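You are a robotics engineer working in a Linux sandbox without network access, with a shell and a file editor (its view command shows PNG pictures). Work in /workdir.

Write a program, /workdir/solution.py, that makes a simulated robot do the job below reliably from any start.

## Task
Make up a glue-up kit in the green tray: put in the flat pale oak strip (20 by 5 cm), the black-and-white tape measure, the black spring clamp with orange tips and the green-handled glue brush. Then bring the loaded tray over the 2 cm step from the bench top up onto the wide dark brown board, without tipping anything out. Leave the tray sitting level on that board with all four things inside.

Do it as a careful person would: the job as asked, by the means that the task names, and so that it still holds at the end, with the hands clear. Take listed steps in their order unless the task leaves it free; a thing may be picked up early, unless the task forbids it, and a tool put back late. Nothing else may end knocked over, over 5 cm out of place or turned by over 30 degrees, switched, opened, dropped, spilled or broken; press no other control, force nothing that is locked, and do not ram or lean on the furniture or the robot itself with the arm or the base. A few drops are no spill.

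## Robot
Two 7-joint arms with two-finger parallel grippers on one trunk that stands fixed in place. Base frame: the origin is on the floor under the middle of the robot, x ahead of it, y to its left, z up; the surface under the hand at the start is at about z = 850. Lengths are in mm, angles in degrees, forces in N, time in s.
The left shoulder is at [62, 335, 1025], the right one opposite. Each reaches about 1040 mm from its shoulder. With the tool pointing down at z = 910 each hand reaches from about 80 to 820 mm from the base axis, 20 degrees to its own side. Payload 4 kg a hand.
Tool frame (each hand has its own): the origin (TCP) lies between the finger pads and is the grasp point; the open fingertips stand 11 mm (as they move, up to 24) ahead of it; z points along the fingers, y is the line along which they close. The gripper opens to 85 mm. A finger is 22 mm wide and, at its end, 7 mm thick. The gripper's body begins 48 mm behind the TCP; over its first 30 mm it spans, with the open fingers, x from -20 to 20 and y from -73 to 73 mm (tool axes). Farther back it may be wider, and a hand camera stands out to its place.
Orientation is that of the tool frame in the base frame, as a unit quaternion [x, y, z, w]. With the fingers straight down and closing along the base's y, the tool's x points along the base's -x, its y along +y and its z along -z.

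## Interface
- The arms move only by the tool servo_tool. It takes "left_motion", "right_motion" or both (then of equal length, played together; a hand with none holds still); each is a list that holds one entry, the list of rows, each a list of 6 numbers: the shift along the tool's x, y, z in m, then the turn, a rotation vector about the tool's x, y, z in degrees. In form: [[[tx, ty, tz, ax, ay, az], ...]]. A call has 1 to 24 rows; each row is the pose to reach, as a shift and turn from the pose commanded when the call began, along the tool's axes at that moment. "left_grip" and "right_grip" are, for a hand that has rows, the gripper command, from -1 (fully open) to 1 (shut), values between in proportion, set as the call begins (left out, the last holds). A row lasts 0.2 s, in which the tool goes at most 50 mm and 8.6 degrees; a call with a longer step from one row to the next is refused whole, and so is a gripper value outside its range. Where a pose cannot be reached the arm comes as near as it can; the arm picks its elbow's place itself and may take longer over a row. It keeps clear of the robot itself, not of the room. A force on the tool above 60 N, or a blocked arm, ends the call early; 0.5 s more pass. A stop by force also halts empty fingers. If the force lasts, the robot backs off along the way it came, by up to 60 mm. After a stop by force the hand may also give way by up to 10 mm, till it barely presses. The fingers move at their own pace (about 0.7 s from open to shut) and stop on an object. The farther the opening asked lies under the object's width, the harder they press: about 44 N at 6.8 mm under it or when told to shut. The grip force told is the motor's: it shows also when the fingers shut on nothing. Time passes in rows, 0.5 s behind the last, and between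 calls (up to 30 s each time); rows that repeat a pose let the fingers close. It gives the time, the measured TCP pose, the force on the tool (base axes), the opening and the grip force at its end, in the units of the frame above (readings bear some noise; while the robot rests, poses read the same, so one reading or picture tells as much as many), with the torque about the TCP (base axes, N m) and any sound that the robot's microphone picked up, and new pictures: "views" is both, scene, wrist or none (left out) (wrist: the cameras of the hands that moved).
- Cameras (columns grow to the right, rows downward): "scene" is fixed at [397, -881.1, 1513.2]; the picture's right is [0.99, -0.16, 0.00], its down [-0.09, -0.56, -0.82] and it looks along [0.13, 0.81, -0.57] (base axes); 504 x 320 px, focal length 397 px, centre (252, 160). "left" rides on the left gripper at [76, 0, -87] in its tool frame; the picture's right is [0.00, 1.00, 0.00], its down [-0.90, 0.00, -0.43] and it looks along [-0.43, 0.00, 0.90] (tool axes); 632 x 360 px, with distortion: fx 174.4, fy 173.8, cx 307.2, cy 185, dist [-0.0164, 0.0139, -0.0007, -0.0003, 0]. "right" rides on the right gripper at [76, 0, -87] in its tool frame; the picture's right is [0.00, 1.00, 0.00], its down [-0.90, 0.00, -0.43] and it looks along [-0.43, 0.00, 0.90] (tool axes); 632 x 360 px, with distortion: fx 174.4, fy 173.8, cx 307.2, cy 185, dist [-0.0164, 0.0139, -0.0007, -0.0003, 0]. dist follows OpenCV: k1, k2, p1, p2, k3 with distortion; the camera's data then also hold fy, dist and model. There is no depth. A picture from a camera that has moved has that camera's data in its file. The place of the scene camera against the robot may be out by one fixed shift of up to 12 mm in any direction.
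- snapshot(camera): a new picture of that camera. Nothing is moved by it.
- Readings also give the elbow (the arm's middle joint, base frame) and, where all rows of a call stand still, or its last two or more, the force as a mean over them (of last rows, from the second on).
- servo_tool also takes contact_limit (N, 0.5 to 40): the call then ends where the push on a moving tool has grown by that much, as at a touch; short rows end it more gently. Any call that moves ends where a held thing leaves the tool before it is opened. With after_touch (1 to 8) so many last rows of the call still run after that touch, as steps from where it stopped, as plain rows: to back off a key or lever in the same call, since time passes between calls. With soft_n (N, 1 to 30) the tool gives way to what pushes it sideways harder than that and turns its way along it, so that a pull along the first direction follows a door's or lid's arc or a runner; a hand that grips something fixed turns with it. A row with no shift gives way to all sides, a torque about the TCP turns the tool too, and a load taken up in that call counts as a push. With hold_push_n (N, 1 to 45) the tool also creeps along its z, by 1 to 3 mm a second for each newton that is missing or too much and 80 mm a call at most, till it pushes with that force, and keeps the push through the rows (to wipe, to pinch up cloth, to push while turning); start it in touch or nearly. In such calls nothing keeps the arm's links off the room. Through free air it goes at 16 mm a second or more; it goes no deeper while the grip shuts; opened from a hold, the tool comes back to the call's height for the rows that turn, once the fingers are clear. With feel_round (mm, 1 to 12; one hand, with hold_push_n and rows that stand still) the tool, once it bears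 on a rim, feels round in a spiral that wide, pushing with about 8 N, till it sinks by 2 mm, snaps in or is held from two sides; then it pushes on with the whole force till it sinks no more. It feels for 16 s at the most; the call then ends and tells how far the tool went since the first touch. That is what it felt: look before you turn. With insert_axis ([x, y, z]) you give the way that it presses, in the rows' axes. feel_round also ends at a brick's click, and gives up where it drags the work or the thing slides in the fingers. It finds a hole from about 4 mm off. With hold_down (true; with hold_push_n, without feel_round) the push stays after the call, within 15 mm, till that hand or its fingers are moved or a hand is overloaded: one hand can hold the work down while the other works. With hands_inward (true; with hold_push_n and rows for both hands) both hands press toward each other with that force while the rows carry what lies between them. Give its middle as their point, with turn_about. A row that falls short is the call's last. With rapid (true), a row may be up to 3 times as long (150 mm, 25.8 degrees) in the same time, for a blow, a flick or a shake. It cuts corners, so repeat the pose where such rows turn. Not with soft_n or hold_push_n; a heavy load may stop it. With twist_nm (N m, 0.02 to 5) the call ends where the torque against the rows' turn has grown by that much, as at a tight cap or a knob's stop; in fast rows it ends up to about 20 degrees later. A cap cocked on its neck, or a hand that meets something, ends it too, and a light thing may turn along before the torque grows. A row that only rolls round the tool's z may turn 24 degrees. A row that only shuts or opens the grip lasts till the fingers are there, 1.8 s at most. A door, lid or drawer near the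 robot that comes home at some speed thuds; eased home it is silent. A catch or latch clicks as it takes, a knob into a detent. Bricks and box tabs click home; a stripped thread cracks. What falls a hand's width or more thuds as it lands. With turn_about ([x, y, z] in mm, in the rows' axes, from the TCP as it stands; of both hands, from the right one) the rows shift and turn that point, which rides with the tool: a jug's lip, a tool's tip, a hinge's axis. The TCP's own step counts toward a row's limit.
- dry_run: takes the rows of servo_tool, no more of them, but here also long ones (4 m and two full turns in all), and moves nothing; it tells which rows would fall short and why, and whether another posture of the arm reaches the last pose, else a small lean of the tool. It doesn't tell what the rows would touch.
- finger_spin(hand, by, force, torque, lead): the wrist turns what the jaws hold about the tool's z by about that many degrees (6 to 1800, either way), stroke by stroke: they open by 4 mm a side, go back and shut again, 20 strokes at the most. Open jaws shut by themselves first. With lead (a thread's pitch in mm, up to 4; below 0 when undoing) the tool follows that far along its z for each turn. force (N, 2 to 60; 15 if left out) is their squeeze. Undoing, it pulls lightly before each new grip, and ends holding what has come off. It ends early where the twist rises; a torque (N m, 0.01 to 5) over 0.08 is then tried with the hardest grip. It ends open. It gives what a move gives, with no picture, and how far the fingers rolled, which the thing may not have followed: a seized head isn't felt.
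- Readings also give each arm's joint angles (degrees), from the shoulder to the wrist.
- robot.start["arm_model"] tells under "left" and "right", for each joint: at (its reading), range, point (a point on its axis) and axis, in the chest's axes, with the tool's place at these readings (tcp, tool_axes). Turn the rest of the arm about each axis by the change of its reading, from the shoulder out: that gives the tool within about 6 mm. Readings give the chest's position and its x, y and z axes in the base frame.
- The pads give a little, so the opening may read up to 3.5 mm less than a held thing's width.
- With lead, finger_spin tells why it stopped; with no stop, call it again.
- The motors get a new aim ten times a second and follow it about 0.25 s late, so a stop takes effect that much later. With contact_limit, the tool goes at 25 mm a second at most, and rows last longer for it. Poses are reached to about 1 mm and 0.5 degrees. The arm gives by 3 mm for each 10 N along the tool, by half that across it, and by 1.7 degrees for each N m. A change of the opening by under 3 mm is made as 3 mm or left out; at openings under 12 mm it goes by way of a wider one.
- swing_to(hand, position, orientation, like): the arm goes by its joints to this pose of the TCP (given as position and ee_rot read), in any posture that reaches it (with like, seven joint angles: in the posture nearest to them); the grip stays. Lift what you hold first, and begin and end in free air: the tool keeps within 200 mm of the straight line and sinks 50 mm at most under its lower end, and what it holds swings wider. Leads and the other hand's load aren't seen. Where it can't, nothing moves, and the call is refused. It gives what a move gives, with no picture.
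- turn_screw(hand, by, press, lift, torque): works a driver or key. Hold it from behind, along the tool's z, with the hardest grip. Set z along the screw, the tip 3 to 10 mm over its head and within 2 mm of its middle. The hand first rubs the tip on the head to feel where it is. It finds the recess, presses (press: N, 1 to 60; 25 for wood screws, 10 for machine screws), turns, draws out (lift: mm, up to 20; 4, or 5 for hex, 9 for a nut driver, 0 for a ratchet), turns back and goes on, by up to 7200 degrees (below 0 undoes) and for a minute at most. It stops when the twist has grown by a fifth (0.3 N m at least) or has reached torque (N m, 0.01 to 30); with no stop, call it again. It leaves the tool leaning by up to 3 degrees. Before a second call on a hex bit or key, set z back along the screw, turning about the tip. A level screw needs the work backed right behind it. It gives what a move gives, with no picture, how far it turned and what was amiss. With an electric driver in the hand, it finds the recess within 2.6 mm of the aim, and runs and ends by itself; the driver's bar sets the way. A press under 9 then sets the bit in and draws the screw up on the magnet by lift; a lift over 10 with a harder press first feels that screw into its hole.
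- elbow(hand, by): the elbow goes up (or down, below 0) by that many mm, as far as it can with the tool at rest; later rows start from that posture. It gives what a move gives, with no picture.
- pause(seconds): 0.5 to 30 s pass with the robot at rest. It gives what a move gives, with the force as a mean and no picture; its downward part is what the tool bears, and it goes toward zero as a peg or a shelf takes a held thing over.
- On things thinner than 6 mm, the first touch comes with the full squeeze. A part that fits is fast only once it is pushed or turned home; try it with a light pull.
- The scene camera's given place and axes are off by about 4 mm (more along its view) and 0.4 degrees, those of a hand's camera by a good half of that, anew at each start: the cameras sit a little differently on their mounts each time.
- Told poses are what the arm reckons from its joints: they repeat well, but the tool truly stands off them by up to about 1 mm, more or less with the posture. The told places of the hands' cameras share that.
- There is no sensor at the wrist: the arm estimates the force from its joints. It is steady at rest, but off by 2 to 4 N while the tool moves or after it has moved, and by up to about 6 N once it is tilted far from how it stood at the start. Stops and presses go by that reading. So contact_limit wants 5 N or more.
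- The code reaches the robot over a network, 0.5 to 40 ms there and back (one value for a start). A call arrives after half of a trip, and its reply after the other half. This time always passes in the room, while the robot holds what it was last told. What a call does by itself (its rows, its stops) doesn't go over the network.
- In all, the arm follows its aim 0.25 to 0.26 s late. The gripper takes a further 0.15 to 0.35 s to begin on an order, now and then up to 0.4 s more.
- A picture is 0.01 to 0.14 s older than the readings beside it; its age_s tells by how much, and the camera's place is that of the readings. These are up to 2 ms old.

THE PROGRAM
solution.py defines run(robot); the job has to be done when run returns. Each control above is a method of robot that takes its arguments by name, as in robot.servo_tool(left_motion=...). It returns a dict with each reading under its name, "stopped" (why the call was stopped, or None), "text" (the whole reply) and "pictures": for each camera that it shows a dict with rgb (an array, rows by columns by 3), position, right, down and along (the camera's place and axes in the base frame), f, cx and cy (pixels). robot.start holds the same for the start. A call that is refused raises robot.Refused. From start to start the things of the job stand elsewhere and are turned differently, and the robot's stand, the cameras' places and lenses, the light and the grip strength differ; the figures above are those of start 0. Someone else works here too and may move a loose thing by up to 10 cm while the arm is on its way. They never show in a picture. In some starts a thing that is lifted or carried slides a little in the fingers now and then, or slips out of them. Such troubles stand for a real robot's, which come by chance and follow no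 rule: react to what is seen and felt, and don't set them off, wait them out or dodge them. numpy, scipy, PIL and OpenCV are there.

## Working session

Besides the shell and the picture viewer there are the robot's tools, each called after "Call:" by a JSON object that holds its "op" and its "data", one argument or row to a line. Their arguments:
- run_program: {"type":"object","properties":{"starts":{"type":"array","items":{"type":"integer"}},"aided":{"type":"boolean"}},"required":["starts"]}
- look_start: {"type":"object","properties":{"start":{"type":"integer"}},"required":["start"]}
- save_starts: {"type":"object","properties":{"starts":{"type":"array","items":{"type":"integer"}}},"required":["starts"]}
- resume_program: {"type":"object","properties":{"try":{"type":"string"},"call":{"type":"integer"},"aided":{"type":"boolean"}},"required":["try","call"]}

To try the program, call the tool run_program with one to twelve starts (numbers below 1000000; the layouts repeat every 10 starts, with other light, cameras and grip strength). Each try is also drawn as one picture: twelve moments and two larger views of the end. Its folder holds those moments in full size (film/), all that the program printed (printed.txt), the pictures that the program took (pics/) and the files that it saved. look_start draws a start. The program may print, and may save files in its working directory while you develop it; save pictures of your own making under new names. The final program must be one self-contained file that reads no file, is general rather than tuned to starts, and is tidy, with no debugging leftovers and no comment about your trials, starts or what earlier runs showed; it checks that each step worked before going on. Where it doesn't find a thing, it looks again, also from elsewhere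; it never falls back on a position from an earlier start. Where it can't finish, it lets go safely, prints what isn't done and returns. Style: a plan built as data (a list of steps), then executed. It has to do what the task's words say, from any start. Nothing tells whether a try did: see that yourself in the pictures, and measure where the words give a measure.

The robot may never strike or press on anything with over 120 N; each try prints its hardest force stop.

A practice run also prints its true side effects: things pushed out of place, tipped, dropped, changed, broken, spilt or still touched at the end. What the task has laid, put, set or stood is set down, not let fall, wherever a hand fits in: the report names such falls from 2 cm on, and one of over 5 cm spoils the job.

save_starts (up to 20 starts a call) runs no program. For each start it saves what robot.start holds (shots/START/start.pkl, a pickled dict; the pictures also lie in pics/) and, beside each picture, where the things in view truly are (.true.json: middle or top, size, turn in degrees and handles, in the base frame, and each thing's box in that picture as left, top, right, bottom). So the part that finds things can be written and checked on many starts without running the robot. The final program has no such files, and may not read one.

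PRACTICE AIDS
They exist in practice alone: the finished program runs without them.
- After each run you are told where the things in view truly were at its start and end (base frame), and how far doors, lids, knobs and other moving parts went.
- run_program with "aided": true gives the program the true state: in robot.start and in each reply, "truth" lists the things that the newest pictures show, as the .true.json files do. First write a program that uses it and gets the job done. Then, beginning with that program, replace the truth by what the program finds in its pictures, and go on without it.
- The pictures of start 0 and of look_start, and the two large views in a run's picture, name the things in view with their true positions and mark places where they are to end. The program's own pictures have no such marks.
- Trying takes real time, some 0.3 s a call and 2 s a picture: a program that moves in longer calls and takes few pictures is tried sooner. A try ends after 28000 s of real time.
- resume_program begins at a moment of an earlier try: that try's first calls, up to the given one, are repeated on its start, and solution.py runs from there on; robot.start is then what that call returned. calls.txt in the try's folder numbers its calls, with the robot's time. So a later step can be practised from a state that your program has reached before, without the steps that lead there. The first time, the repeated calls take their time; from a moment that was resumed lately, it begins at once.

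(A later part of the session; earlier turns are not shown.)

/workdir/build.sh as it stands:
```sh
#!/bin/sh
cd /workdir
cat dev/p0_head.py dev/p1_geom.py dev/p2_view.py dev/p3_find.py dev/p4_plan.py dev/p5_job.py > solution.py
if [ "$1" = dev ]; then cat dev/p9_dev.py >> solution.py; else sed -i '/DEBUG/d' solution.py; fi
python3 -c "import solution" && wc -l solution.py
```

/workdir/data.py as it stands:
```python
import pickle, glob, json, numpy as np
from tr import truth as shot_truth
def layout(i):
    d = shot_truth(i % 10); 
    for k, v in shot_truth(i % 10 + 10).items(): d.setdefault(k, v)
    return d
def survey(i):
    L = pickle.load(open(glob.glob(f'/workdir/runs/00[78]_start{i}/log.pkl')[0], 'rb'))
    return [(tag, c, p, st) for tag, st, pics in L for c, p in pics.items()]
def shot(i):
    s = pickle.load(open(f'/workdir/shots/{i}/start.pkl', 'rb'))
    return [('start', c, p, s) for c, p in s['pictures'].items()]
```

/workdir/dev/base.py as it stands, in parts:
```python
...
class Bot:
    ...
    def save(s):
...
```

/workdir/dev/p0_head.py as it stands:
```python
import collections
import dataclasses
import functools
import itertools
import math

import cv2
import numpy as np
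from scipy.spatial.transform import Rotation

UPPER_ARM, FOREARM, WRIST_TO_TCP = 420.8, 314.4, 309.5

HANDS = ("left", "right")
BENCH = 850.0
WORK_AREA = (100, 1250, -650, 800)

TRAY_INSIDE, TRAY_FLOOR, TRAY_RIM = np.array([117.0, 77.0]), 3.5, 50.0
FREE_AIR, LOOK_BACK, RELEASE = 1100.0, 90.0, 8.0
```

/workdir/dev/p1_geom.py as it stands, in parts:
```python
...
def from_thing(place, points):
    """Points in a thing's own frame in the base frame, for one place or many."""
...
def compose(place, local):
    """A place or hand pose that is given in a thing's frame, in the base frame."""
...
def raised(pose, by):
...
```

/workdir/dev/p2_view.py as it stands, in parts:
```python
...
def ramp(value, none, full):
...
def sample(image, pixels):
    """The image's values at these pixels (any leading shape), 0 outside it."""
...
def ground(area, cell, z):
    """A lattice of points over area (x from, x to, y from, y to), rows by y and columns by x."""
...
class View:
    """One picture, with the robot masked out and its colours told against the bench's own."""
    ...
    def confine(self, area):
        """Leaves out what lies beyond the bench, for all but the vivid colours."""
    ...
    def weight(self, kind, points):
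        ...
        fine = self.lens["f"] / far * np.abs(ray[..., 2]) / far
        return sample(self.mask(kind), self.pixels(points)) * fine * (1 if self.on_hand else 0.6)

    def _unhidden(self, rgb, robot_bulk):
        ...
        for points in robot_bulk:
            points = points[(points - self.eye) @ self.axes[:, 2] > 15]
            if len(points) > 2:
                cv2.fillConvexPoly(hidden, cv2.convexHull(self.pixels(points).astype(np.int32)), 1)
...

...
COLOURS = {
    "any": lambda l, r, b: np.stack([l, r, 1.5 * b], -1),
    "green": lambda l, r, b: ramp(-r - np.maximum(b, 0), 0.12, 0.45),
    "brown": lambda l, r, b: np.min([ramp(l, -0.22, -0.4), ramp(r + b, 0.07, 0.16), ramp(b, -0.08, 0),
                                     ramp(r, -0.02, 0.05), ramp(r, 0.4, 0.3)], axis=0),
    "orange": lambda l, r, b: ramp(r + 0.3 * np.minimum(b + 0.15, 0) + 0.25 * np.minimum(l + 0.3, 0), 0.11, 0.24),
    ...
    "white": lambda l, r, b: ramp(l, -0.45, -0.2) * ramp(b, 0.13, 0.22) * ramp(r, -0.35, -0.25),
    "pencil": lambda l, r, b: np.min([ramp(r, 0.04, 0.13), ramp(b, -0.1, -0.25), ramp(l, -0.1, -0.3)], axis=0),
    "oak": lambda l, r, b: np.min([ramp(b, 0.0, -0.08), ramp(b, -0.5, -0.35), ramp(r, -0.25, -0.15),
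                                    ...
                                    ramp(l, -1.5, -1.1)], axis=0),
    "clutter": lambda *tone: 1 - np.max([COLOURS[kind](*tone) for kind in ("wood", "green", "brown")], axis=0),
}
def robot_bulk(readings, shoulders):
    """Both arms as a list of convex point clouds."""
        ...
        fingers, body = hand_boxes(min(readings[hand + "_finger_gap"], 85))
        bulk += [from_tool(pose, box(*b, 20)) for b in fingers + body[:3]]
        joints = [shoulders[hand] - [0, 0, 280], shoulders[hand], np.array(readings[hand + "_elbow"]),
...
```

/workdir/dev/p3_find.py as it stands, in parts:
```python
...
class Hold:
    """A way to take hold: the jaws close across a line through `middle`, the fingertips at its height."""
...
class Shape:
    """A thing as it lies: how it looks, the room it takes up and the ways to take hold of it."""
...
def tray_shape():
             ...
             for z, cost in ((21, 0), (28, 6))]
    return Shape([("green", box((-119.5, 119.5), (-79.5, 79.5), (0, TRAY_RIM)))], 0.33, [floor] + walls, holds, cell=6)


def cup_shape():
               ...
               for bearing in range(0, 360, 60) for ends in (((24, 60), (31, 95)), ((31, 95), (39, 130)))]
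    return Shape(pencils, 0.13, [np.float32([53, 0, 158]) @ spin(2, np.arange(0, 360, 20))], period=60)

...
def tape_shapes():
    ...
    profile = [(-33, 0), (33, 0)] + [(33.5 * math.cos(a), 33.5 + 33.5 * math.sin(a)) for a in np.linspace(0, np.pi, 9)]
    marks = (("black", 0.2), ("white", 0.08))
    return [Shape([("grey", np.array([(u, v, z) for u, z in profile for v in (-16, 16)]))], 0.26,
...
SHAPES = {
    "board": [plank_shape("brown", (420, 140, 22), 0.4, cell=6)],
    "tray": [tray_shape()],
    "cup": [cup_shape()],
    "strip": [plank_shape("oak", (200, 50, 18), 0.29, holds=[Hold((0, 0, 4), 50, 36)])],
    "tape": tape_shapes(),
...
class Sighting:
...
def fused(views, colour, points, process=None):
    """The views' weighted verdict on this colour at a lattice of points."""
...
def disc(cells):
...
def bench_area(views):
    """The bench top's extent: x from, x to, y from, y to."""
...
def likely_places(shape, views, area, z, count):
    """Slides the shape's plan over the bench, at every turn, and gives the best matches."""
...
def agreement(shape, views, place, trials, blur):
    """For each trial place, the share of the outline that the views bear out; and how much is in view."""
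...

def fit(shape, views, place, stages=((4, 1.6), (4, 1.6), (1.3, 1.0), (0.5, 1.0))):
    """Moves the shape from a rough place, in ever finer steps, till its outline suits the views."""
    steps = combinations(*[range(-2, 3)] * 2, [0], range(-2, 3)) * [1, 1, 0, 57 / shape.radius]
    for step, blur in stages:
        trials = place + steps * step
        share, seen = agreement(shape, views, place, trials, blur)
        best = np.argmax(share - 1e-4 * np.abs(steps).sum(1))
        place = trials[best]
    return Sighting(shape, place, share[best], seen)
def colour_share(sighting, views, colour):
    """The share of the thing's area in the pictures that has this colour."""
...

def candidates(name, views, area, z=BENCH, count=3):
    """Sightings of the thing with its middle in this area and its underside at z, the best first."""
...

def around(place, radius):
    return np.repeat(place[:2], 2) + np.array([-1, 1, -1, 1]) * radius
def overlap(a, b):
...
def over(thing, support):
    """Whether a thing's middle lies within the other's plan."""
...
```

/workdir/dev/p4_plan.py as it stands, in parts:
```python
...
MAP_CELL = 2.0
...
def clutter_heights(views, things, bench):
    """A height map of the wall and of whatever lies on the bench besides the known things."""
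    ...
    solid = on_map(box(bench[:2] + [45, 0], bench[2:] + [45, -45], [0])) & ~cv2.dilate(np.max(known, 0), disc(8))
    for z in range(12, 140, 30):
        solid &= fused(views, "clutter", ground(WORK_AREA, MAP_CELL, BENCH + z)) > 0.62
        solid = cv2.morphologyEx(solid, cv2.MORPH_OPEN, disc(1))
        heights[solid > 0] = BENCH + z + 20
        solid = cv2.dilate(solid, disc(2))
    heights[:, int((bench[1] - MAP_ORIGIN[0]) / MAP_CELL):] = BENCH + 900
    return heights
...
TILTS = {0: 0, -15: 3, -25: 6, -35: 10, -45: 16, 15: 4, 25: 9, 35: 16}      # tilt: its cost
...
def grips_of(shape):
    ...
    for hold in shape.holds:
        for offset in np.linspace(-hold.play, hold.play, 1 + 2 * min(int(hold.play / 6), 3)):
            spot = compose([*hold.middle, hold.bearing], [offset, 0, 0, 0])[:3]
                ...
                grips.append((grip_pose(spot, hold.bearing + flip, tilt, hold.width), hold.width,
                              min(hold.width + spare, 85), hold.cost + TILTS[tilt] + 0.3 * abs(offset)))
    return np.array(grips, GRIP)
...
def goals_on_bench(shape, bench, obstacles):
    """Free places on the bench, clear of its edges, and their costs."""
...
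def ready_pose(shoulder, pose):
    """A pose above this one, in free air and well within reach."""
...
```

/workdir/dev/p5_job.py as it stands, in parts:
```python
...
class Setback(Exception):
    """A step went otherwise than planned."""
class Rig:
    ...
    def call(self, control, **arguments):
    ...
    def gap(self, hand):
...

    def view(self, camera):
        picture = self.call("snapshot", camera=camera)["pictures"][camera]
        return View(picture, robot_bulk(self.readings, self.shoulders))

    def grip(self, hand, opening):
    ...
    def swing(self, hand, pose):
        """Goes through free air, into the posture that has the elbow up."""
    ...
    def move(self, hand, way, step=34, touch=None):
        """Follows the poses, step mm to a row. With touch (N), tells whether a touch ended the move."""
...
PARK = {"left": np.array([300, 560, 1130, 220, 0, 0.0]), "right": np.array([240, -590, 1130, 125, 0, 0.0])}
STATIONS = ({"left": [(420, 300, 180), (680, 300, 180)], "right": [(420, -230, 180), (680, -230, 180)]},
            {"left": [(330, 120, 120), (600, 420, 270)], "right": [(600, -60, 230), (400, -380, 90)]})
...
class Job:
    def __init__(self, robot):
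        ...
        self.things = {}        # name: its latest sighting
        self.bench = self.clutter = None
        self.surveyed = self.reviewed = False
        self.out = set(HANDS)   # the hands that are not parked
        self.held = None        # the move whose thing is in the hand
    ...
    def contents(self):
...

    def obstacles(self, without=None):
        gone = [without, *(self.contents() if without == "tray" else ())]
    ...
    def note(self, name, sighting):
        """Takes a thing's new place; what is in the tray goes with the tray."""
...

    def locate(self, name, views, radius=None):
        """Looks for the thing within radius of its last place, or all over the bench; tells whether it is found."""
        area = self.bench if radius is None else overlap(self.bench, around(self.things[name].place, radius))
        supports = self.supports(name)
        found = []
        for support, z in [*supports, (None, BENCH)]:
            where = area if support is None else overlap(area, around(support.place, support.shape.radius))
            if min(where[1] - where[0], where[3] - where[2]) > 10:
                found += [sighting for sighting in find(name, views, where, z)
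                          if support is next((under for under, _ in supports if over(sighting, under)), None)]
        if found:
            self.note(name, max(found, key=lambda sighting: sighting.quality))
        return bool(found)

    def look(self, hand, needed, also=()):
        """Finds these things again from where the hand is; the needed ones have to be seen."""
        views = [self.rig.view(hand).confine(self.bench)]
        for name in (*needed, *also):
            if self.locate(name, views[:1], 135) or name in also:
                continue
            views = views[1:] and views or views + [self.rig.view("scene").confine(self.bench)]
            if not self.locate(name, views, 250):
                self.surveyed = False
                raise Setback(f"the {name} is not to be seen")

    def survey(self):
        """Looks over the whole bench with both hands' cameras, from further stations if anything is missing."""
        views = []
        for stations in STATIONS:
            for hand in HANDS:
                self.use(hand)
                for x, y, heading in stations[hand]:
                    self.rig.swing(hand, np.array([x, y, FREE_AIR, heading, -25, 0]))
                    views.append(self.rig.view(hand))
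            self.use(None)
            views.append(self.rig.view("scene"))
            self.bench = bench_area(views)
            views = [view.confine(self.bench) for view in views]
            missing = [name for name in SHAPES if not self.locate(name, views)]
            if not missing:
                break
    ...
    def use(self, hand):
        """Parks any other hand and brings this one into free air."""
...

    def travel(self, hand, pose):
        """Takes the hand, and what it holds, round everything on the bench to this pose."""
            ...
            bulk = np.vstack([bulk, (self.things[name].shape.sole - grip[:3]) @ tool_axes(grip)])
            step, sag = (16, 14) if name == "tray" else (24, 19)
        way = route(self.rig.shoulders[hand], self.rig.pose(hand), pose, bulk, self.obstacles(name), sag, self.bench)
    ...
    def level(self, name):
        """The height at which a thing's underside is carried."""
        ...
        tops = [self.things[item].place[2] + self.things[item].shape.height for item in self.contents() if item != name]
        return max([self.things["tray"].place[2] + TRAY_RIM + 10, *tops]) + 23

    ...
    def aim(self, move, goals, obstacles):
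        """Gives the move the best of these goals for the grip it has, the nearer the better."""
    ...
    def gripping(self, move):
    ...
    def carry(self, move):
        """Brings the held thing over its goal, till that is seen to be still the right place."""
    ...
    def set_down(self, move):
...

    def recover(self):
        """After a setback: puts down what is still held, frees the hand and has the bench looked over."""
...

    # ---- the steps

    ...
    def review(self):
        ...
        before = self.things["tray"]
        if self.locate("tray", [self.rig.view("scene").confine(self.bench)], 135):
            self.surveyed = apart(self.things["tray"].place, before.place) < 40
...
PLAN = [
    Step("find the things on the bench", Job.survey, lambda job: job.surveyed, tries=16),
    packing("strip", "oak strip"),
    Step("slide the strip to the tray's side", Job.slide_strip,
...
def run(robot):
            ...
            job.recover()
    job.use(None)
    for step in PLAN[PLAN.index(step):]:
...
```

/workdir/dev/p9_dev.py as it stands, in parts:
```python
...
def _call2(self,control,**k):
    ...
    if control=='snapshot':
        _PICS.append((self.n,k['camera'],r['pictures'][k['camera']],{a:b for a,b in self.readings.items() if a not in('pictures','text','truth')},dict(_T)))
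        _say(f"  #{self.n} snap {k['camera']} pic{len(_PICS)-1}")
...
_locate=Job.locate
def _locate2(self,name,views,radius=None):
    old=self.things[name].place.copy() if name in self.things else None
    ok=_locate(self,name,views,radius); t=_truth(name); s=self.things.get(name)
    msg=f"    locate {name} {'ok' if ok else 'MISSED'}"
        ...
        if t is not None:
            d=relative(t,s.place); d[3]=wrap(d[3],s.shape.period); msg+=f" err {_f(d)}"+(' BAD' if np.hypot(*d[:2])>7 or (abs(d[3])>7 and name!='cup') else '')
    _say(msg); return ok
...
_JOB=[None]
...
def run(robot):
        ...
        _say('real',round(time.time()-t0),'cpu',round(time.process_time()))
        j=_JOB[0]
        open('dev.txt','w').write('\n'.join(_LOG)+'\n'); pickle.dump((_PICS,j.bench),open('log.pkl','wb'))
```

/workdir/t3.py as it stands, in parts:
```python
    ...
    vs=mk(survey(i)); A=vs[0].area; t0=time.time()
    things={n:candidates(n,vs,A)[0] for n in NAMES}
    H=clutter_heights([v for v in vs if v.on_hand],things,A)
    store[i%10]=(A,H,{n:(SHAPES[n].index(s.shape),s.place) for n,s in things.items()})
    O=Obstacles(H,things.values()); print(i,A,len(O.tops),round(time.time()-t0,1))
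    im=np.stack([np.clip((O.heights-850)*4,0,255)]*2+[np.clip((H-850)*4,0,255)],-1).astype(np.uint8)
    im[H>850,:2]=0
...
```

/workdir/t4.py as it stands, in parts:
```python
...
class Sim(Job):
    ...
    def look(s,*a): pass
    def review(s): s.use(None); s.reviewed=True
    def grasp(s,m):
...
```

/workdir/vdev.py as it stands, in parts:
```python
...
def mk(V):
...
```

```bash
cd /workdir; cat > sh.py <<'EOF'
from vdev import *
import sys
def load(run):
    P,A=pickle.load(open(glob.glob(f'/workdir/runs/{run}*/log.pkl')[0],'rb')); return P,A
if __name__=='__main__':
    P,A=load(sys.argv[1]); ims=[cv2.resize(P[int(k)][2]['rgb'][:,:,::-1],(632,360)) for k in sys.argv[2:]]
    while len(ims)%3 and len(ims)>3: ims.append(ims[0]*0)
    cv2.imwrite('v/a.png',np.vstack([np.hstack(ims[i:i+3]) for i in range(0,len(ims),3)]))
EOF
python3 sh.py 010_start40 5 6 7 8 9 10
```

```text
(no output)
```

View /workdir/v/a.png

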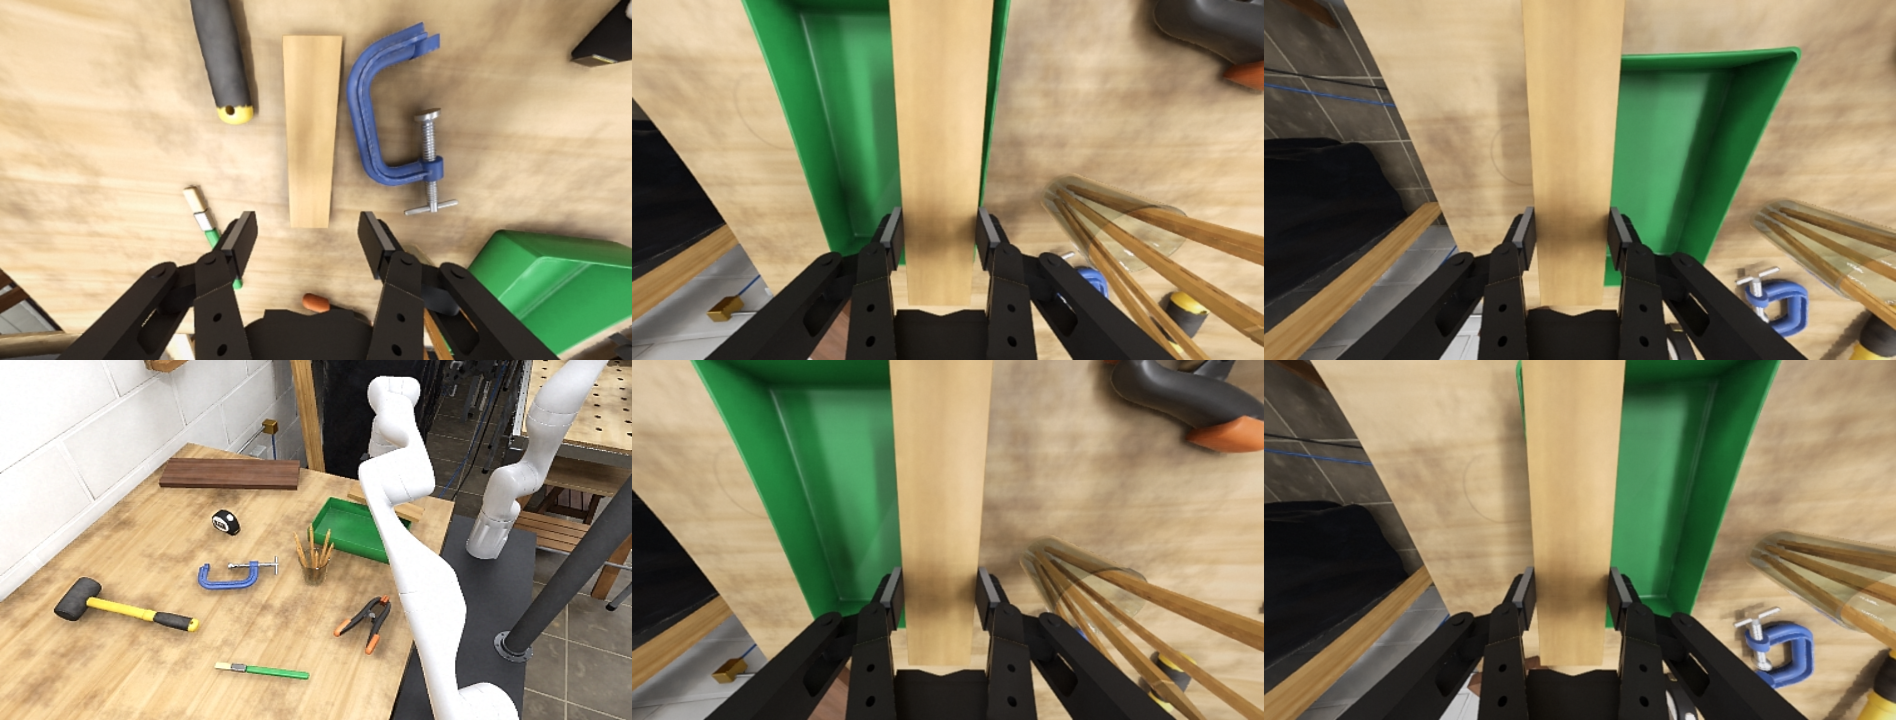

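```bash
cd /workdir; python3 - <<'EOF'
s=open('dev/p3_find.py').read()
a=s.index('def candidates('); b=s.index('def around(')
s=s[:a]+'''def candidates(name, views, area, z=BENCH, last=None):
    """Sightings of the thing with its middle in this area and its underside at z; its last place is tried too."""
    found = []
    for shape in SHAPES[name]:
        for place in likely_places(shape, views, area, z, 3):
            turns = [fit(shape, views, place + [0, 0, 0, turn], (4,)) for turn in shape.turns]
            found.append(fit(shape, views, max(turns, key=lambda sighting: sighting.quality).place))
    if last and abs(last.place[2] - z) < 3:
        found.append(fit(last.shape, views, np.array([*last.place[:2], z, last.place[3]]), (3, 1.3, 0.5)))
        found[-1].quality += 0.02
    for sighting in found:
        for colour, share in sighting.shape.marks:
            sighting.quality *= min(colour_share(sighting, views, colour) / share, 1)
    return sorted(found, key=lambda sighting: -sighting.quality)


'''+s[b:]
s=s.replace('''stages=((4, 1.6), (4, 1.6), (1.3, 1.0), (0.5, 1.0))):''','''stages=(4, 4, 1.3, 0.5)):''')
s=s.replace('''    for step, blur in stages:
        trials = place + steps * step
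        share, seen = agreement(shape, views, place, trials, blur)
        best = np.argmax(share - 1e-4 * np.abs(steps).sum(1))
''','''    for step in stages:
        trials = place + steps * step
        share, seen = agreement(shape, views, place, trials, 1.6 if step > 2 else 1.0)
        best = np.argmax(share - 1e-3 * step * np.abs(steps).sum(1))
''')
s=s.replace("[floor] + walls, holds, cell=6)","[floor] + walls, holds,\n                 marks=((\"green\", 0.55),), cell=6)")
s=s.replace('(("black", 0.2), ("white", 0.08))','(("black", 0.15), ("white", 0.05))')
s=s.replace("Hold((0, 0, 4), 50, 36)","Hold((0, 0, 3), 50, 30)")
open('dev/p3_find.py','w').write(s)

s=open('dev/p2_view.py').read()
s=s.replace(''' * fine * (1 if self.on_hand else 0.6)''',''' * fine * (1 if self.on_hand else 0.7)''')
open('dev/p2_view.py','w').write(s)

s=open('dev/p4_plan.py').read()
s=s.replace('''    for z in range(12, 140, 30):
        solid &= fused(views, "clutter", ground(WORK_AREA, MAP_CELL, BENCH + z)) > 0.62
        solid = cv2.morphologyEx(solid, cv2.MORPH_OPEN, disc(1))
        heights[solid > 0] = BENCH + z + 20
        solid = cv2.dilate(solid, disc(2))
''','''    solid &= fused(views, "clutter", ground(WORK_AREA, MAP_CELL, BENCH + 14)) > 0.62
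    for top in range(30, 160, 20):
        solid = cv2.morphologyEx(solid, cv2.MORPH_OPEN, disc(1))
        heights[solid > 0] = BENCH + top
        solid = cv2.dilate(solid, disc(2))
        for view in views:
            pixels = view.pixels(ground(WORK_AREA, MAP_CELL, BENCH + top + 8))
            solid &= (sample(view.colour("clutter", 1.0), pixels) > 0.25) | (sample(view.on_bench, pixels) < 1)
''')
s=s.replace("hold.cost + TILTS[tilt] + 0.3 * abs(offset)","hold.cost + TILTS[tilt] + 0.6 * abs(offset)")
s=s.replace("1 + 2 * min(int(hold.play / 6), 3)","1 + 2 * min(int(hold.play / 6), 4)")
open('dev/p4_plan.py','w').write(s)

s=open('dev/p5_job.py').read()
s=s.replace('''    def view(self, camera):
        picture = self.call("snapshot", camera=camera)["pictures"][camera]
        return View(picture, robot_bulk(self.readings, self.shoulders))
''','''    def view(self, camera, load=()):
        """A new picture, with the robot and its load masked out."""
        picture = self.call("snapshot", camera=camera)["pictures"][camera]
        return View(picture, robot_bulk(self.readings, self.shoulders) + list(load))
''')
a=s.index('    def locate('); b=s.index('    def travel(')
s=s[:a]+'''    def locate(self, name, views, radius=None):
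        """Looks for the thing within radius of its last place, or all over the bench; tells whether it is found."""
        last, supports, found = self.things.get(name), self.supports(name), []
        area = overlap(self.bench, around(last.place, radius)) if radius else self.bench
        for support, z in [*supports, (None, BENCH)]:
            where = overlap(area, around(support.place, support.shape.radius)) if support else area
            if min(where[1] - where[0], where[3] - where[2]) > 10:
                found += [sighting for sighting in candidates(name, views, where, z, last)
                          if sighting.quality > sighting.shape.least and sighting.seen > 0.3
                          and support is next((under for under, _ in supports if over(sighting, under)), None)]
        if found:
            self.note(name, max(found, key=lambda sighting: sighting.quality))
        return bool(found)

    def view(self, camera):
        load = []
        if self.held:
            corners = self.things[self.held.name].shape.corners
            load = [from_thing(self.held_place(), np.vstack([corners, raised(corners, -12)]))]
        view = self.rig.view(camera, load).confine(self.bench)
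        if not view.on_hand:
            view.eye = view.eye + self.scene_shift
        return view

    def look(self, hand, needed, also=()):
        """Finds these things again from where the hand is; the needed ones have to be seen."""
        views = [self.view(hand), self.view("scene")]
        for name in (*needed, *also):
            if not self.locate(name, views, 140) and name in needed and not self.locate(name, views, 300):
                raise Setback(f"the {name} is not to be seen")

    def survey(self):
        """Looks over the whole bench with all cameras, from further stations if anything is missing."""
        close = []
        for stations in STATIONS:
            for hand in sorted(HANDS, key=lambda hand: hand not in self.out):
                self.rise(hand)
                for x, y, heading in stations[hand]:
                    self.rig.swing(hand, np.array([x, y, FREE_AIR, heading, -25, 0]))
                    close.append(self.rig.view(hand))
                self.park(hand)
            scene = self.rig.view("scene")
            self.bench = bench_area([*close, scene])
            views = [view.confine(self.bench) for view in (*close, scene)]
            if self.locate("tray", close):
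                tray = self.things["tray"]
                shifted = fit(tray.shape, [scene], tray.place, (5, 5, 5, 1.3, 0.5))
                if shifted.quality > tray.shape.least:
                    self.scene_shift = np.float32(tray.place - shifted.place)[:3]
            scene.eye = scene.eye + self.scene_shift
            missing = [name for name in SHAPES if not self.locate(name, views)]
            if not missing:
                break
        hidden = ["cup", *self.contents()] if "tray" in self.things else ["cup"]
        if set(missing) - set(hidden):
            raise Setback("not found: " + ", ".join(missing))
        self.clutter = clutter_heights(views, self.things, self.bench)
        self.surveyed = True

    # ---- getting about

    def rise(self, hand):
        """Brings the hand into free air, from where it may swing."""
        self.out.add(hand)
        if self.rig.pose(hand)[2] < FREE_AIR - 10:
            self.travel(hand, ready_pose(self.rig.shoulders[hand], self.rig.pose(hand)))

    def park(self, hand):
        self.rise(hand)
        self.rig.swing(hand, PARK[hand])
        self.out.remove(hand)

    def park_all(self, but=None):
        for hand in sorted(self.out - {but}):
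            self.park(hand)

'''+s[b:]
s=s.replace('''            self.use(hand)
            self.rig.swing(hand, ready''','''            self.park_all(but=hand)
            self.rise(hand)
            self.rig.swing(hand, ready''')
s=s.replace('self.use(None)','self.park_all()').replace('job.use(None)','job.park_all()')
s=s.replace('''        self.bench = self.clutter = None
''','''        self.bench = self.clutter = None
        self.scene_shift = np.zeros(3, np.float32)      # makes the scene camera agree with the hands' cameras
''')
s=s.replace('''    def obstacles(self, without''','''    def held_place(self):
        pose, grip = self.rig.pose(self.held.hand), self.held.grip["pose"]
        return compose([*pose[:3], pose[3] - grip[3]], [*-grip[:3], 0])

    def obstacles(self, without''')
s=s.replace('(24, 19)','(30, 28)').replace('TRAY_RIM + 10, *tops]) + 23','TRAY_RIM + 10, *tops]) + 31')
a=s.index('    def recover('); b=s.index('    # ---- the steps')
s=s[:a]+'''    def put_aside(self, move):
        """Sets the held thing down on the nearest free place on the bench."""
        obstacles, pose = self.obstacles(move.name), self.rig.pose(move.hand)
        move.goal, move.final = self.held_place(), False
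        self.rig.move(move.hand, [raised(pose, max(self.level(move.name) - move.goal[2], 0))], 12)
        if self.aim(move, goals_on_bench(self.things[move.name].shape, self.bench, obstacles), obstacles):
            self.carry(move)
            self.set_down(move)

    def recover(self):
        """After a setback: puts down what is still held, frees the hand and has the bench looked over."""
        self.surveyed = False
        if self.held and self.gripping(self.held):
            with contextlib.suppress(Setback):
                self.put_aside(self.held)
        if self.held and self.gripping(self.held):
            with contextlib.suppress(Setback):
                self.rig.move(self.held.hand, [raised(self.rig.pose(self.held.hand), -220)], 9, touch=8)
        if self.held:
            place = self.held_place()
            self.note(self.held.name, Sighting(self.things[self.held.name].shape, raised(place, BENCH - place[2])))
            self.held = None
        for hand in self.out:
            pose = self.rig.pose(hand)
            if pose[2] < FREE_AIR - 10:
                with contextlib.suppress(Setback):
                    self.rig.grip(hand, self.rig.gap(hand) + 10)
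                    self.rig.move(hand, [raised(pose, max(965 - pose[2], 15))], 12)

'''+s[b:]
s=s.replace('[self.rig.view("scene").confine(self.bench)], 135)','[self.view("scene")], 140)')
s=s.replace('''    job.park_all()
    for step in PLAN[PLAN''','''    with contextlib.suppress(Setback):
        job.park_all()
    for step in PLAN[PLAN''')
s=s.replace('[(420, 300, 180), (680, 300, 180)], "right": [(420, -230, 180), (680, -230, 180)]','[(340, 280, 180), (660, 300, 180)], "right": [(370, -200, 180), (680, -230, 180)]')
open('dev/p5_job.py','w').write(s)
s=open('dev/p9_dev.py').read()
s=s.replace("""        _PICS.append((self.n,k['camera'],r['pictures'][k['camera']],{a:b for a,b in self.readings.items() if a not in('pictures','text','truth')},dict(_T)))""",
"""        j=_JOB[0]
        _PICS.append((self.n,k['camera'],r['pictures'][k['camera']],{a:b for a,b in self.readings.items() if a not in('pictures','text','truth')},dict(_T),
            {n:(SHAPES[n].index(s.shape),s.place.copy()) for n,s in j.things.items()},(j.held.name,j.held_place()) if j.held else None,j.scene_shift))""")
s=s.replace("pickle.dump((_PICS,j.bench)","np.save('clutter.npy',(j.clutter-850).clip(0,255).astype(np.uint8)) if j.clutter is not None else 0; pickle.dump((_PICS,j.bench)")
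s=s.replace("""(' BAD' if""","""(' BAD' if ok and np.hypot(*d[:2])>7 or ok and""").replace("ok and np.hypot(*d[:2])>7 or (abs(d[3])>7 and name!='cup')","ok and (abs(d[3])>7 and name!='cup')").replace("ok and ok and","ok and")
open('dev/p9_dev.py','w').write(s)
EOF
sed -i 's/^import dataclasses/import contextlib\nimport dataclasses/' dev/p0_head.py; grep -n "BAD" dev/p9_dev.py
python3 - <<'EOF'
s=open('/workdir/t3.py').read()
s=s.replace("    things={n:candidates(n,vs,A)[0] for n in NAMES}\n    H=clutter_heights([v for v in vs if v.on_hand],things,A)","""    vs=vs[3:]; tr=candidates('tray',vs[:-1],A)[0]; sh=fit(tr.shape,vs[-1:],tr.place,(5,5,5,1.3,.5)); vs[-1].eye=vs[-1].eye+np.float32(tr.place-sh.place)[:3]; print(np.round(tr.place-sh.place),round(sh.quality,2),end=' ')
    things={n:candidates(n,vs,A)[0] for n in NAMES}
    H=clutter_heights(vs,things,A)""").replace("print(i,A,len(O.tops),round(time.time()-t0,1))","print(i,[(n,round(float(s.quality),2),int(np.hypot(*err(n,s,layout(i)[NAMES[n]])[:2]))) for n,s in things.items()])").replace("(H-850)*4","(H-850)*3")
open('/workdir/t3.py','w').write(s)
s=open('/workdir/t4.py').read().replace("s.use(None)","s.park_all()")
open('/workdir/t4.py','w').write(s)
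EOF
python3 t3.py | tr -d "'(),"
```

```text
45:            d=relative(t,s.place); d[3]=wrap(d[3],s.shape.period); msg+=f" err {_f(d)}"+(' BAD' if ok and np.hypot(*d[:2])>7 or ok and (abs(d[3])>7 and name!='cup') else '')
[ 9. 16.  0.  0.] 0.76 30 [tray 0.66 4 board 0.55 1 cup 0.22 7 strip 0.51 3 tape 0.45 2 clamp 0.39 1 brush 0.58 4]
[ 4. 18.  0.  1.] 0.76 31 [tray 0.65 1 board 0.6 2 cup 0.36 2 strip 0.49 2 tape 0.49 2 clamp 0.31 3 brush 0.58 8]
[11.  4.  0.  0.] 0.74 32 [tray 0.63 4 board 0.58 2 cup 0.36 0 strip 0.55 4 tape 0.47 1 clamp 0.46 3 brush 0.69 2]
[  9. -12.   0.  -1.] 0.76 33 [tray 0.57 3 board 0.52 5 cup 0.35 2 strip 0.43 1 tape 0.5 5 clamp 0.32 6 brush 0.59 0]
[ -1. -11.   0.   1.] 0.79 34 [tray 0.68 3 board 0.6 3 cup 0.38 2 strip 0.52 3 tape 0.48 2 clamp 0.35 2 brush 0.71 3]
[11. 18.  0. -0.] 0.75 35 [tray 0.66 1 board 0.58 4 cup 0.31 1 strip 0.44 3 tape 0.4 3 clamp 0.36 5 brush 0.47 3]
[-6. 28.  0.  0.] 0.74 36 [tray 0.69 1 board 0.59 3 cup 0.31 4 strip 0.48 2 tape 0.46 1 clamp 0.34 13 brush 0.5 2]
[ 4. 14.  0.  1.] 0.77 37 [tray 0.56 1 board 0.59 0 cup 0.14 6 strip 0.39 4 tape 0.38 2 clamp 0.3 1 brush 0.31 1]
[4. 6. 0. 1.] 0.62 38 [tray 0.63 0 board 0.6 2 cup 0.29 2 strip 0.5 4 tape 0.46 3 clamp 0.37 3 brush 0.49 0]
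[  7. -12.   0.   0.] 0.74 39 [tray 0.65 1 board 0.58 1 cup 0.25 4 strip 0.48 4 tape 0.48 5 clamp 0.28 1 brush 0.46 3]
```

View /workdir/v/a.png

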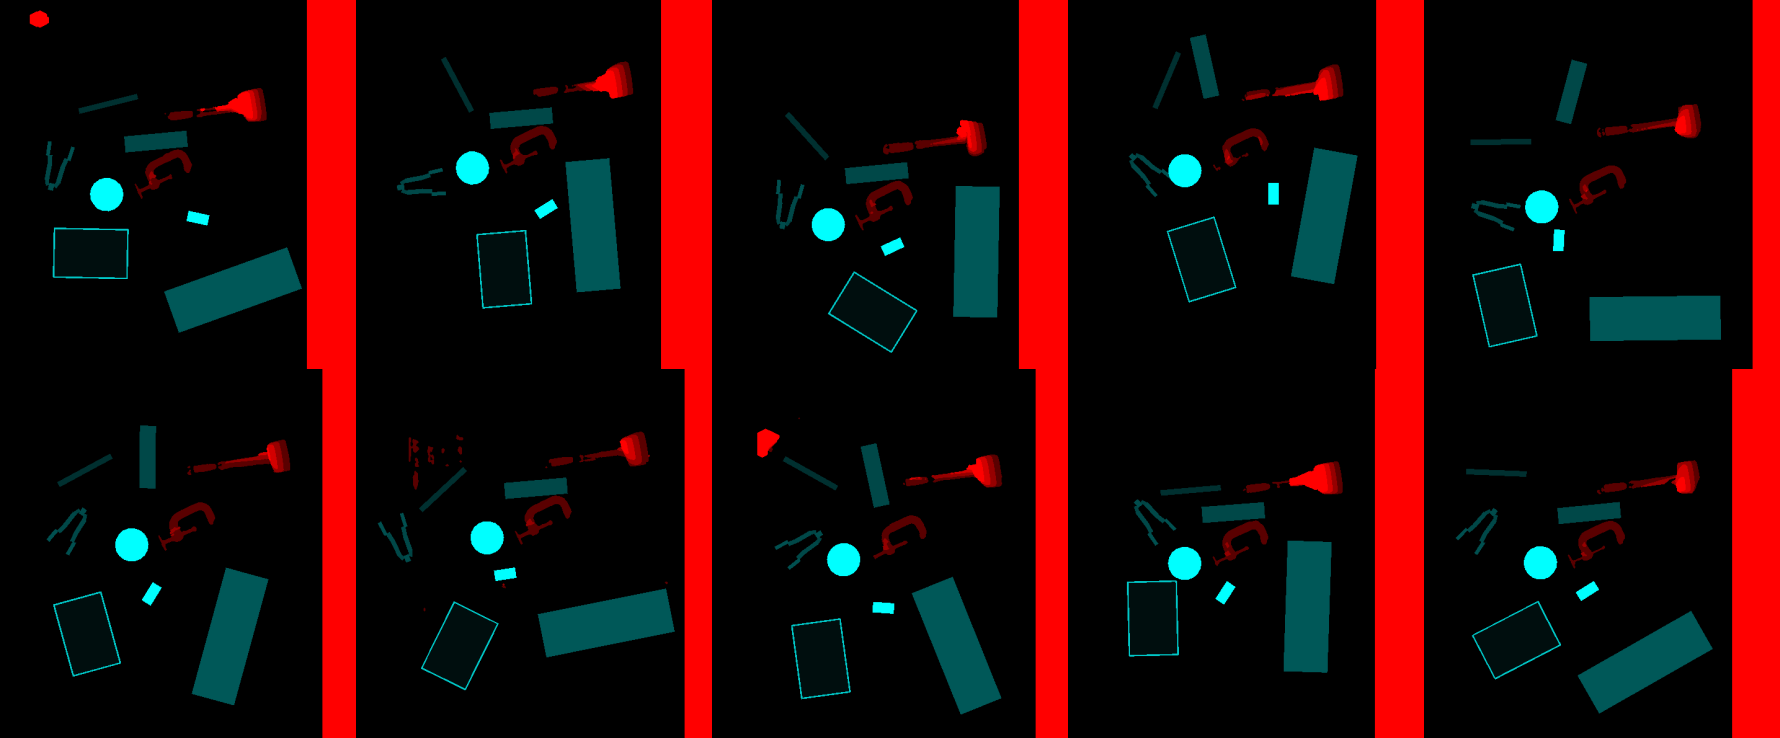

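```bash
cd /workdir; cat > t5.py <<'EOF'
from t2 import *
rows=[]
for i in (37,30,39,35):
    V=survey(i); vs=mk(V); T=layout(i); p=true_place('cup',T['pencil cup']); p[2]=850; p[3]=0
    s=Sighting(SHAPES['cup'][0],p)
    k=[3,5,7]
    rows.append(np.hstack([crop(vs[j],V[j][2],s,200,draw=False) for j in k]+[crop(vs[j],V[j][2],s,200,extra=np.dstack([(vs[j].colour('pencil')*255).astype(np.uint8)]*3),draw=False) for j in k]))
    for j in k:
        v=vs[j]; f=fit(s.shape,[v],p); pts=np.vstack([np.linspace(c[:4].mean(0),c[4:].mean(0),8) for _,c in s.shape.parts]); t=sample(v.tone,v.pixels(from_thing(f.place,pts))[None])[0]
        print(i,j,round(f.quality,2),np.round(np.median(np.c_[t[:,1],t[:,0]-t[:,1],t[:,2]-t[:,1]],0),2),end=' | ')
    print()
cv2.imwrite('v/a.png',np.vstack(rows))
EOF
python3 t5.py
```

```text
37 3 0.29 [-0.22  0.12 -0.28] | 37 5 0.34 [-0.32  0.16 -0.32] | 37 7 0.23 [-0.34  0.12 -0.22] | 
30 3 0.25 [-0.42  0.16 -0.31] | 30 5 0.36 [-0.54  0.2  -0.36] | 30 7 0.21 [-0.42  0.14 -0.26] | 
39 3 0.37 [-0.31  0.15 -0.32] | 39 5 0.4 [-0.58  0.22 -0.4 ] | 39 7 0.33 [-0.43  0.14 -0.25] | 
35 3 0.35 [-0.3   0.16 -0.33] | 35 5 0.44 [-0.36  0.16 -0.33] | 35 7 0.35 [-0.41  0.16 -0.34] | 
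```

View /workdir/v/a.png

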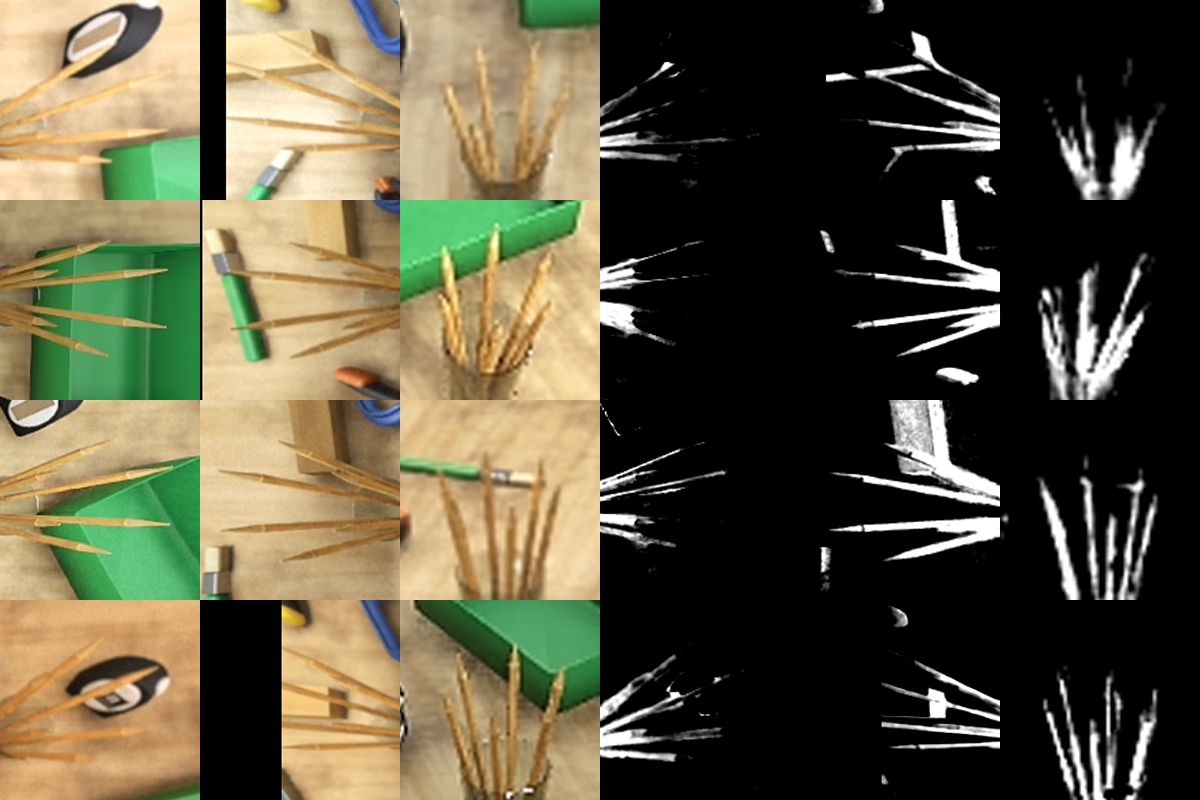

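```bash
cd /workdir; python3 - <<'EOF'
s=open('dev/p2_view.py').read()
s=s.replace('ramp(b, -0.1, -0.25), ramp(l, -0.1, -0.3)]','ramp(b, -0.1, -0.23), ramp(l, 0.15, -0.05)]').replace('ramp(r, 0.04, 0.13), ramp(b, -0.1','ramp(r, 0.03, 0.11), ramp(b, -0.1')
s=s.replace('''    "clutter": lambda *tone: 1 - np.max([COLOURS[kind](*tone) for kind in ("wood", "green", "brown")], axis=0),''',
'''    "clutter": lambda l, r, b: 1 - np.max([COLOURS[kind](l, r, b) for kind in ("wood", "green", "brown")]
                                          + [ramp(l, 0.04, 0.12)], axis=0),''')
s=s.replace('for b in fingers + body[:3]]','for b in fingers + body]')
s=s.replace('''            points = points[(points - self.eye) @ self.axes[:, 2] > 15]
            if len(points) > 2:''','''            own_housing = np.linalg.norm(points - self.eye, axis=1).min() < 20
            points = points[(points - self.eye) @ self.axes[:, 2] > 15]
            if len(points) > 2 and not own_housing:''')
open('dev/p2_view.py','w').write(s)
s=open('dev/p3_find.py').read()
s=s.replace('return Shape(pencils, 0.13,','return Shape(pencils, 0.12,')
open('dev/p3_find.py','w').write(s)
s=open('dev/p4_plan.py').read()
s=s.replace('''    solid &= fused(views, "clutter", ground''','''    solid &= fused([view for view in views if view.on_hand], "clutter", ground''')
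open('dev/p4_plan.py','w').write(s)
s=open('dev/p5_job.py').read()
s=s.replace('''    def locate(self, name, views, radius=None):
        """Looks for the thing within radius of its last place, or all over the bench; tells whether it is found."""
''','''    def locate(self, name, views, radius=None, doubt=1.0):
        """Looks for the thing within radius of its last place, or all over the bench; tells whether it is found.
        A sighting away from its last place has to be doubt times as good as usual."""
''')
s=s.replace('''                          if sighting.quality > sighting.shape.least and sighting.seen > 0.3
                          and support is next((under for under, _ in supports if over(sighting, under)), None)]
''','''                          if support is next((under for under, _ in supports if over(sighting, under)), None)]
        found = [sighting for sighting in found if sighting.seen > 0.3 and sighting.quality > sighting.shape.least
                 * (doubt if last and math.dist(sighting.place[:2], last.place[:2]) > 15 else 1)]
''')
s=s.replace('''        for name in (*needed, *also):
            if not self.locate(name, views, 140) and name in needed and not self.locate(name, views, 300):
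                raise Setback(f"the {name} is not to be seen")
''','''        for name in needed:
            if not self.locate(name, views, 140) and not self.locate(name, views, 300):
                raise Setback(f"the {name} is not to be seen")
        for name in also:
            self.locate(name, views, 140, doubt=1.6)
''')
open('dev/p5_job.py','w').write(s)
s=open('dev/p9_dev.py').read()
s=s.replace("def _locate2(self,name,views,radius=None):","def _locate2(self,name,views,radius=None,doubt=1.0):").replace("_locate(self,name,views,radius)","_locate(self,name,views,radius,doubt)")
open('dev/p9_dev.py','w').write(s)
EOF
python3 t3.py | tr -d "'()," | grep -o 'cup [0-9. ]*' | tr '\n' ' '; python3 t4.py 0 1 2 3 4 > a.txt 2>&1 & python3 t4.py 5 6 7 8 9 > b.txt 2>&1; wait; cat a.txt b.txt | grep -E "strip|SETB|RELAY|Error"; ./build.sh dev
```

```text
cup 0.26 3  cup 0.41 1  cup 0.46 0  cup 0.38 2  cup 0.42 2  cup 0.38 1  cup 0.37 4  cup 0.25 5  cup 0.32 1  cup 0.3 3     strip l g(0,0,180,0) o12 r6 m49/43 ->(0,-40,4,0) r2/11 [room37 up0 turn-6 3.2s]
   strip l g(-3,0,180,-15) o12 r4 m26/39 ->(4,12,4,-180) r6/12 [room34 up10 turn-90 3.0s]
   strip r g(-3,0,180,-15) o12 r4 m49/26 ->(-4,32,4,-180) r2/13 [room32 up9 turn-37 2.7s]
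   strip l g(0,0,0,0) o22 r10 m41/34 ->(8,32,4,0) r2/8 [room36 up0 turn4 2.3s]
   SETBACK put the tape measure in the tray neither hand can bring the tape to its place
   strip l g(3,0,0,-15) o22 r10 m42/45 ->(0,32,4,0) r2/16 [room34 up0 turn28 2.3s]
   strip l g(0,0,0,0) o22 r10 m44/46 ->(4,32,4,0) r2/12 [room36 up0 turn16 3.1s]
   strip l g(-8,0,180,0) o12 r4 m45/37 ->(-4,32,4,0) r2/12 [room32 up1 turn59 2.8s]
   strip l g(3,0,0,-15) o22 r10 m47/48 ->(-4,-32,4,0) r2/12 [room37 up0 turn-4 2.8s]
   strip l g(-3,0,180,-15) o12 r4 m28/33 ->(4,-40,4,-180) r2/11 [room26 up0 turn-93 2.7s]
   strip l g(-8,0,180,0) o12 r6 m50/45 ->(4,32,4,0) r2/12 [room34 up0 turn22 2.7s]
1379 solution.py
```

Call:
{"op": "run_program", "data": {
  "starts": [40,43],
  "aided": true
}}

```text
start 40: the program ran to its end; ended at 335 s after 171 calls; force stops 0; side effects: pencil was pushed out of place; picture: runs/011_start40/film.png
truly, at the start (base frame, mm): oak offcut middle [599.0, 201.0, 859.0], turned 5.0 degrees; green order tray middle [390.0, -154.0, 875.0], turned -1.0 degrees; glue brush middle [444.0, 323.0, 856.0], turned -166.0 degrees; spring clamp middle [299.0, 115.0, 862.0], turned -103.0 degrees; tape measure middle [735.0, -44.0, 883.0], turned 168.0 degrees; short walnut board middle [850.0, -275.0, 861.0], turned -160.0 degrees; pencil middle [430.0, 62.0, 928.0], turned 120.0 degrees; pencil middle [458.0, 62.0, 928.0], turned 60.0 degrees; pencil middle [416.0, 39.0, 928.0], turned 180.0 degrees; pencil middle [472.0, 39.0, 928.0], turned 0.0 degrees; pencil middle [430.0, 16.0, 928.0], turned -120.0 degrees; pencil middle [458.0, 16.0, 928.0], turned -60.0 degrees; pencil cup middle [444.0, 39.0, 893.0], turned 0.0 degrees; g clamp middle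 [620.0, 100.0, 863.0], turned 25.0 degrees
truly, at the end (base frame, mm): oak offcut middle [865.0, -325.0, 885.0], turned 20.0 degrees; green order tray middle [849.0, -275.0, 897.0], turned 20.0 degrees; glue brush middle [857.0, -320.0, 902.0], turned 19.0 degrees; spring clamp middle [882.0, -267.0, 888.0], turned -163.0 degrees; tape measure middle [769.0, -273.0, 909.0], turned -71.0 degrees; short walnut board middle [850.0, -275.0, 861.0], turned -160.0 degrees
Setback while trying to put the glue brush in the tray: stopped in row 5 (left hand): the held thing left the tool; the commanded pose is now the measured one
Setback while trying to bring the tray up onto the board: the board is not to be seen
Done: the tray stands on the board with all four things in it.

start 43: the program ran to its end; ended at 592 s after 284 calls; force stops 0; side effects: none; picture: runs/011_start43/film.png
truly, at the start (base frame, mm): oak offcut middle [541.0, 443.0, 859.0], turned 102.0 degrees; green order tray middle [527.0, -178.0, 875.0], turned -73.0 degrees; glue brush middle [417.0, 400.0, 856.0], turned 66.0 degrees; spring clamp middle [337.0, 86.0, 862.0], turned 138.0 degrees; tape measure middle [758.0, 30.0, 883.0], turned 88.0 degrees; short walnut board middle [921.0, -41.0, 861.0], turned -101.0 degrees; pencil middle [460.0, 130.0, 928.0], turned 120.0 degrees; pencil middle [446.0, 107.0, 928.0], turned 180.0 degrees; pencil middle [488.0, 130.0, 928.0], turned 60.0 degrees; pencil middle [460.0, 84.0, 928.0], turned -120.0 degrees; pencil middle [502.0, 107.0, 928.0], turned 0.0 degrees; pencil middle [488.0, 84.0, 928.0], turned -60.0 degrees; pencil cup middle [474.0, 107.0, 893.0], turned 0.0 degrees; g clamp middle [650.0, 168.0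, 863.0], turned 25.0 degrees
truly, at the end (base frame, mm): oak offcut middle [469.0, -193.0, 863.0], turned 108.0 degrees; green order tray middle [519.0, -179.0, 875.0], turned -72.0 degrees; glue brush middle [476.0, -187.0, 878.0], turned -72.0 degrees; spring clamp middle [515.0, -180.0, 866.0], turned 109.0 degrees; tape measure middle [563.0, -246.0, 887.0], turned -72.0 degrees; short walnut board middle [921.0, -41.0, 861.0], turned -101.0 degrees
solution.py:521: RuntimeWarning: invalid value encountered in scalar divide
  seen += shown / whole
Setback while trying to put the tape measure in the tray: neither hand can bring the tape to its place
Setback while trying to put the tape measure in the tray: neither hand can bring the tape to its place
Setback while trying to put the tape measure in the tray: neither hand can bring the tape to its place
Setback while trying to put the spring clamp in the tray: a finger met something on the way to the clamp
Setback while trying to put the oak strip in the tray: neither hand can bring the strip to its place
Setback while trying to bring the tray up onto the board: swing_to was refused: it found no way there; nothing moved
Setback while trying to bring the tray up onto the board: swing_to was refused: it found no way there; nothing moved
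Setback while trying to bring the tray up onto the board: swing_to was refused: it found no way there; nothing moved
Setback while trying to bring the tray up onto the board: swing_to was refused: it found no way there; nothing moved
Setback while trying to bring the tray up onto the board: swing_to was refused: it found no way there; nothing moved
Setback while trying to bring the tray up onto the board: swing_to was refused: it found no way there; nothing moved
Setback while trying to bring the tray up onto the board: swing_to was refused: it found no way there; nothing moved
Not done: bring the tray up onto the board
Not done: take the hands clear and look at the result
```

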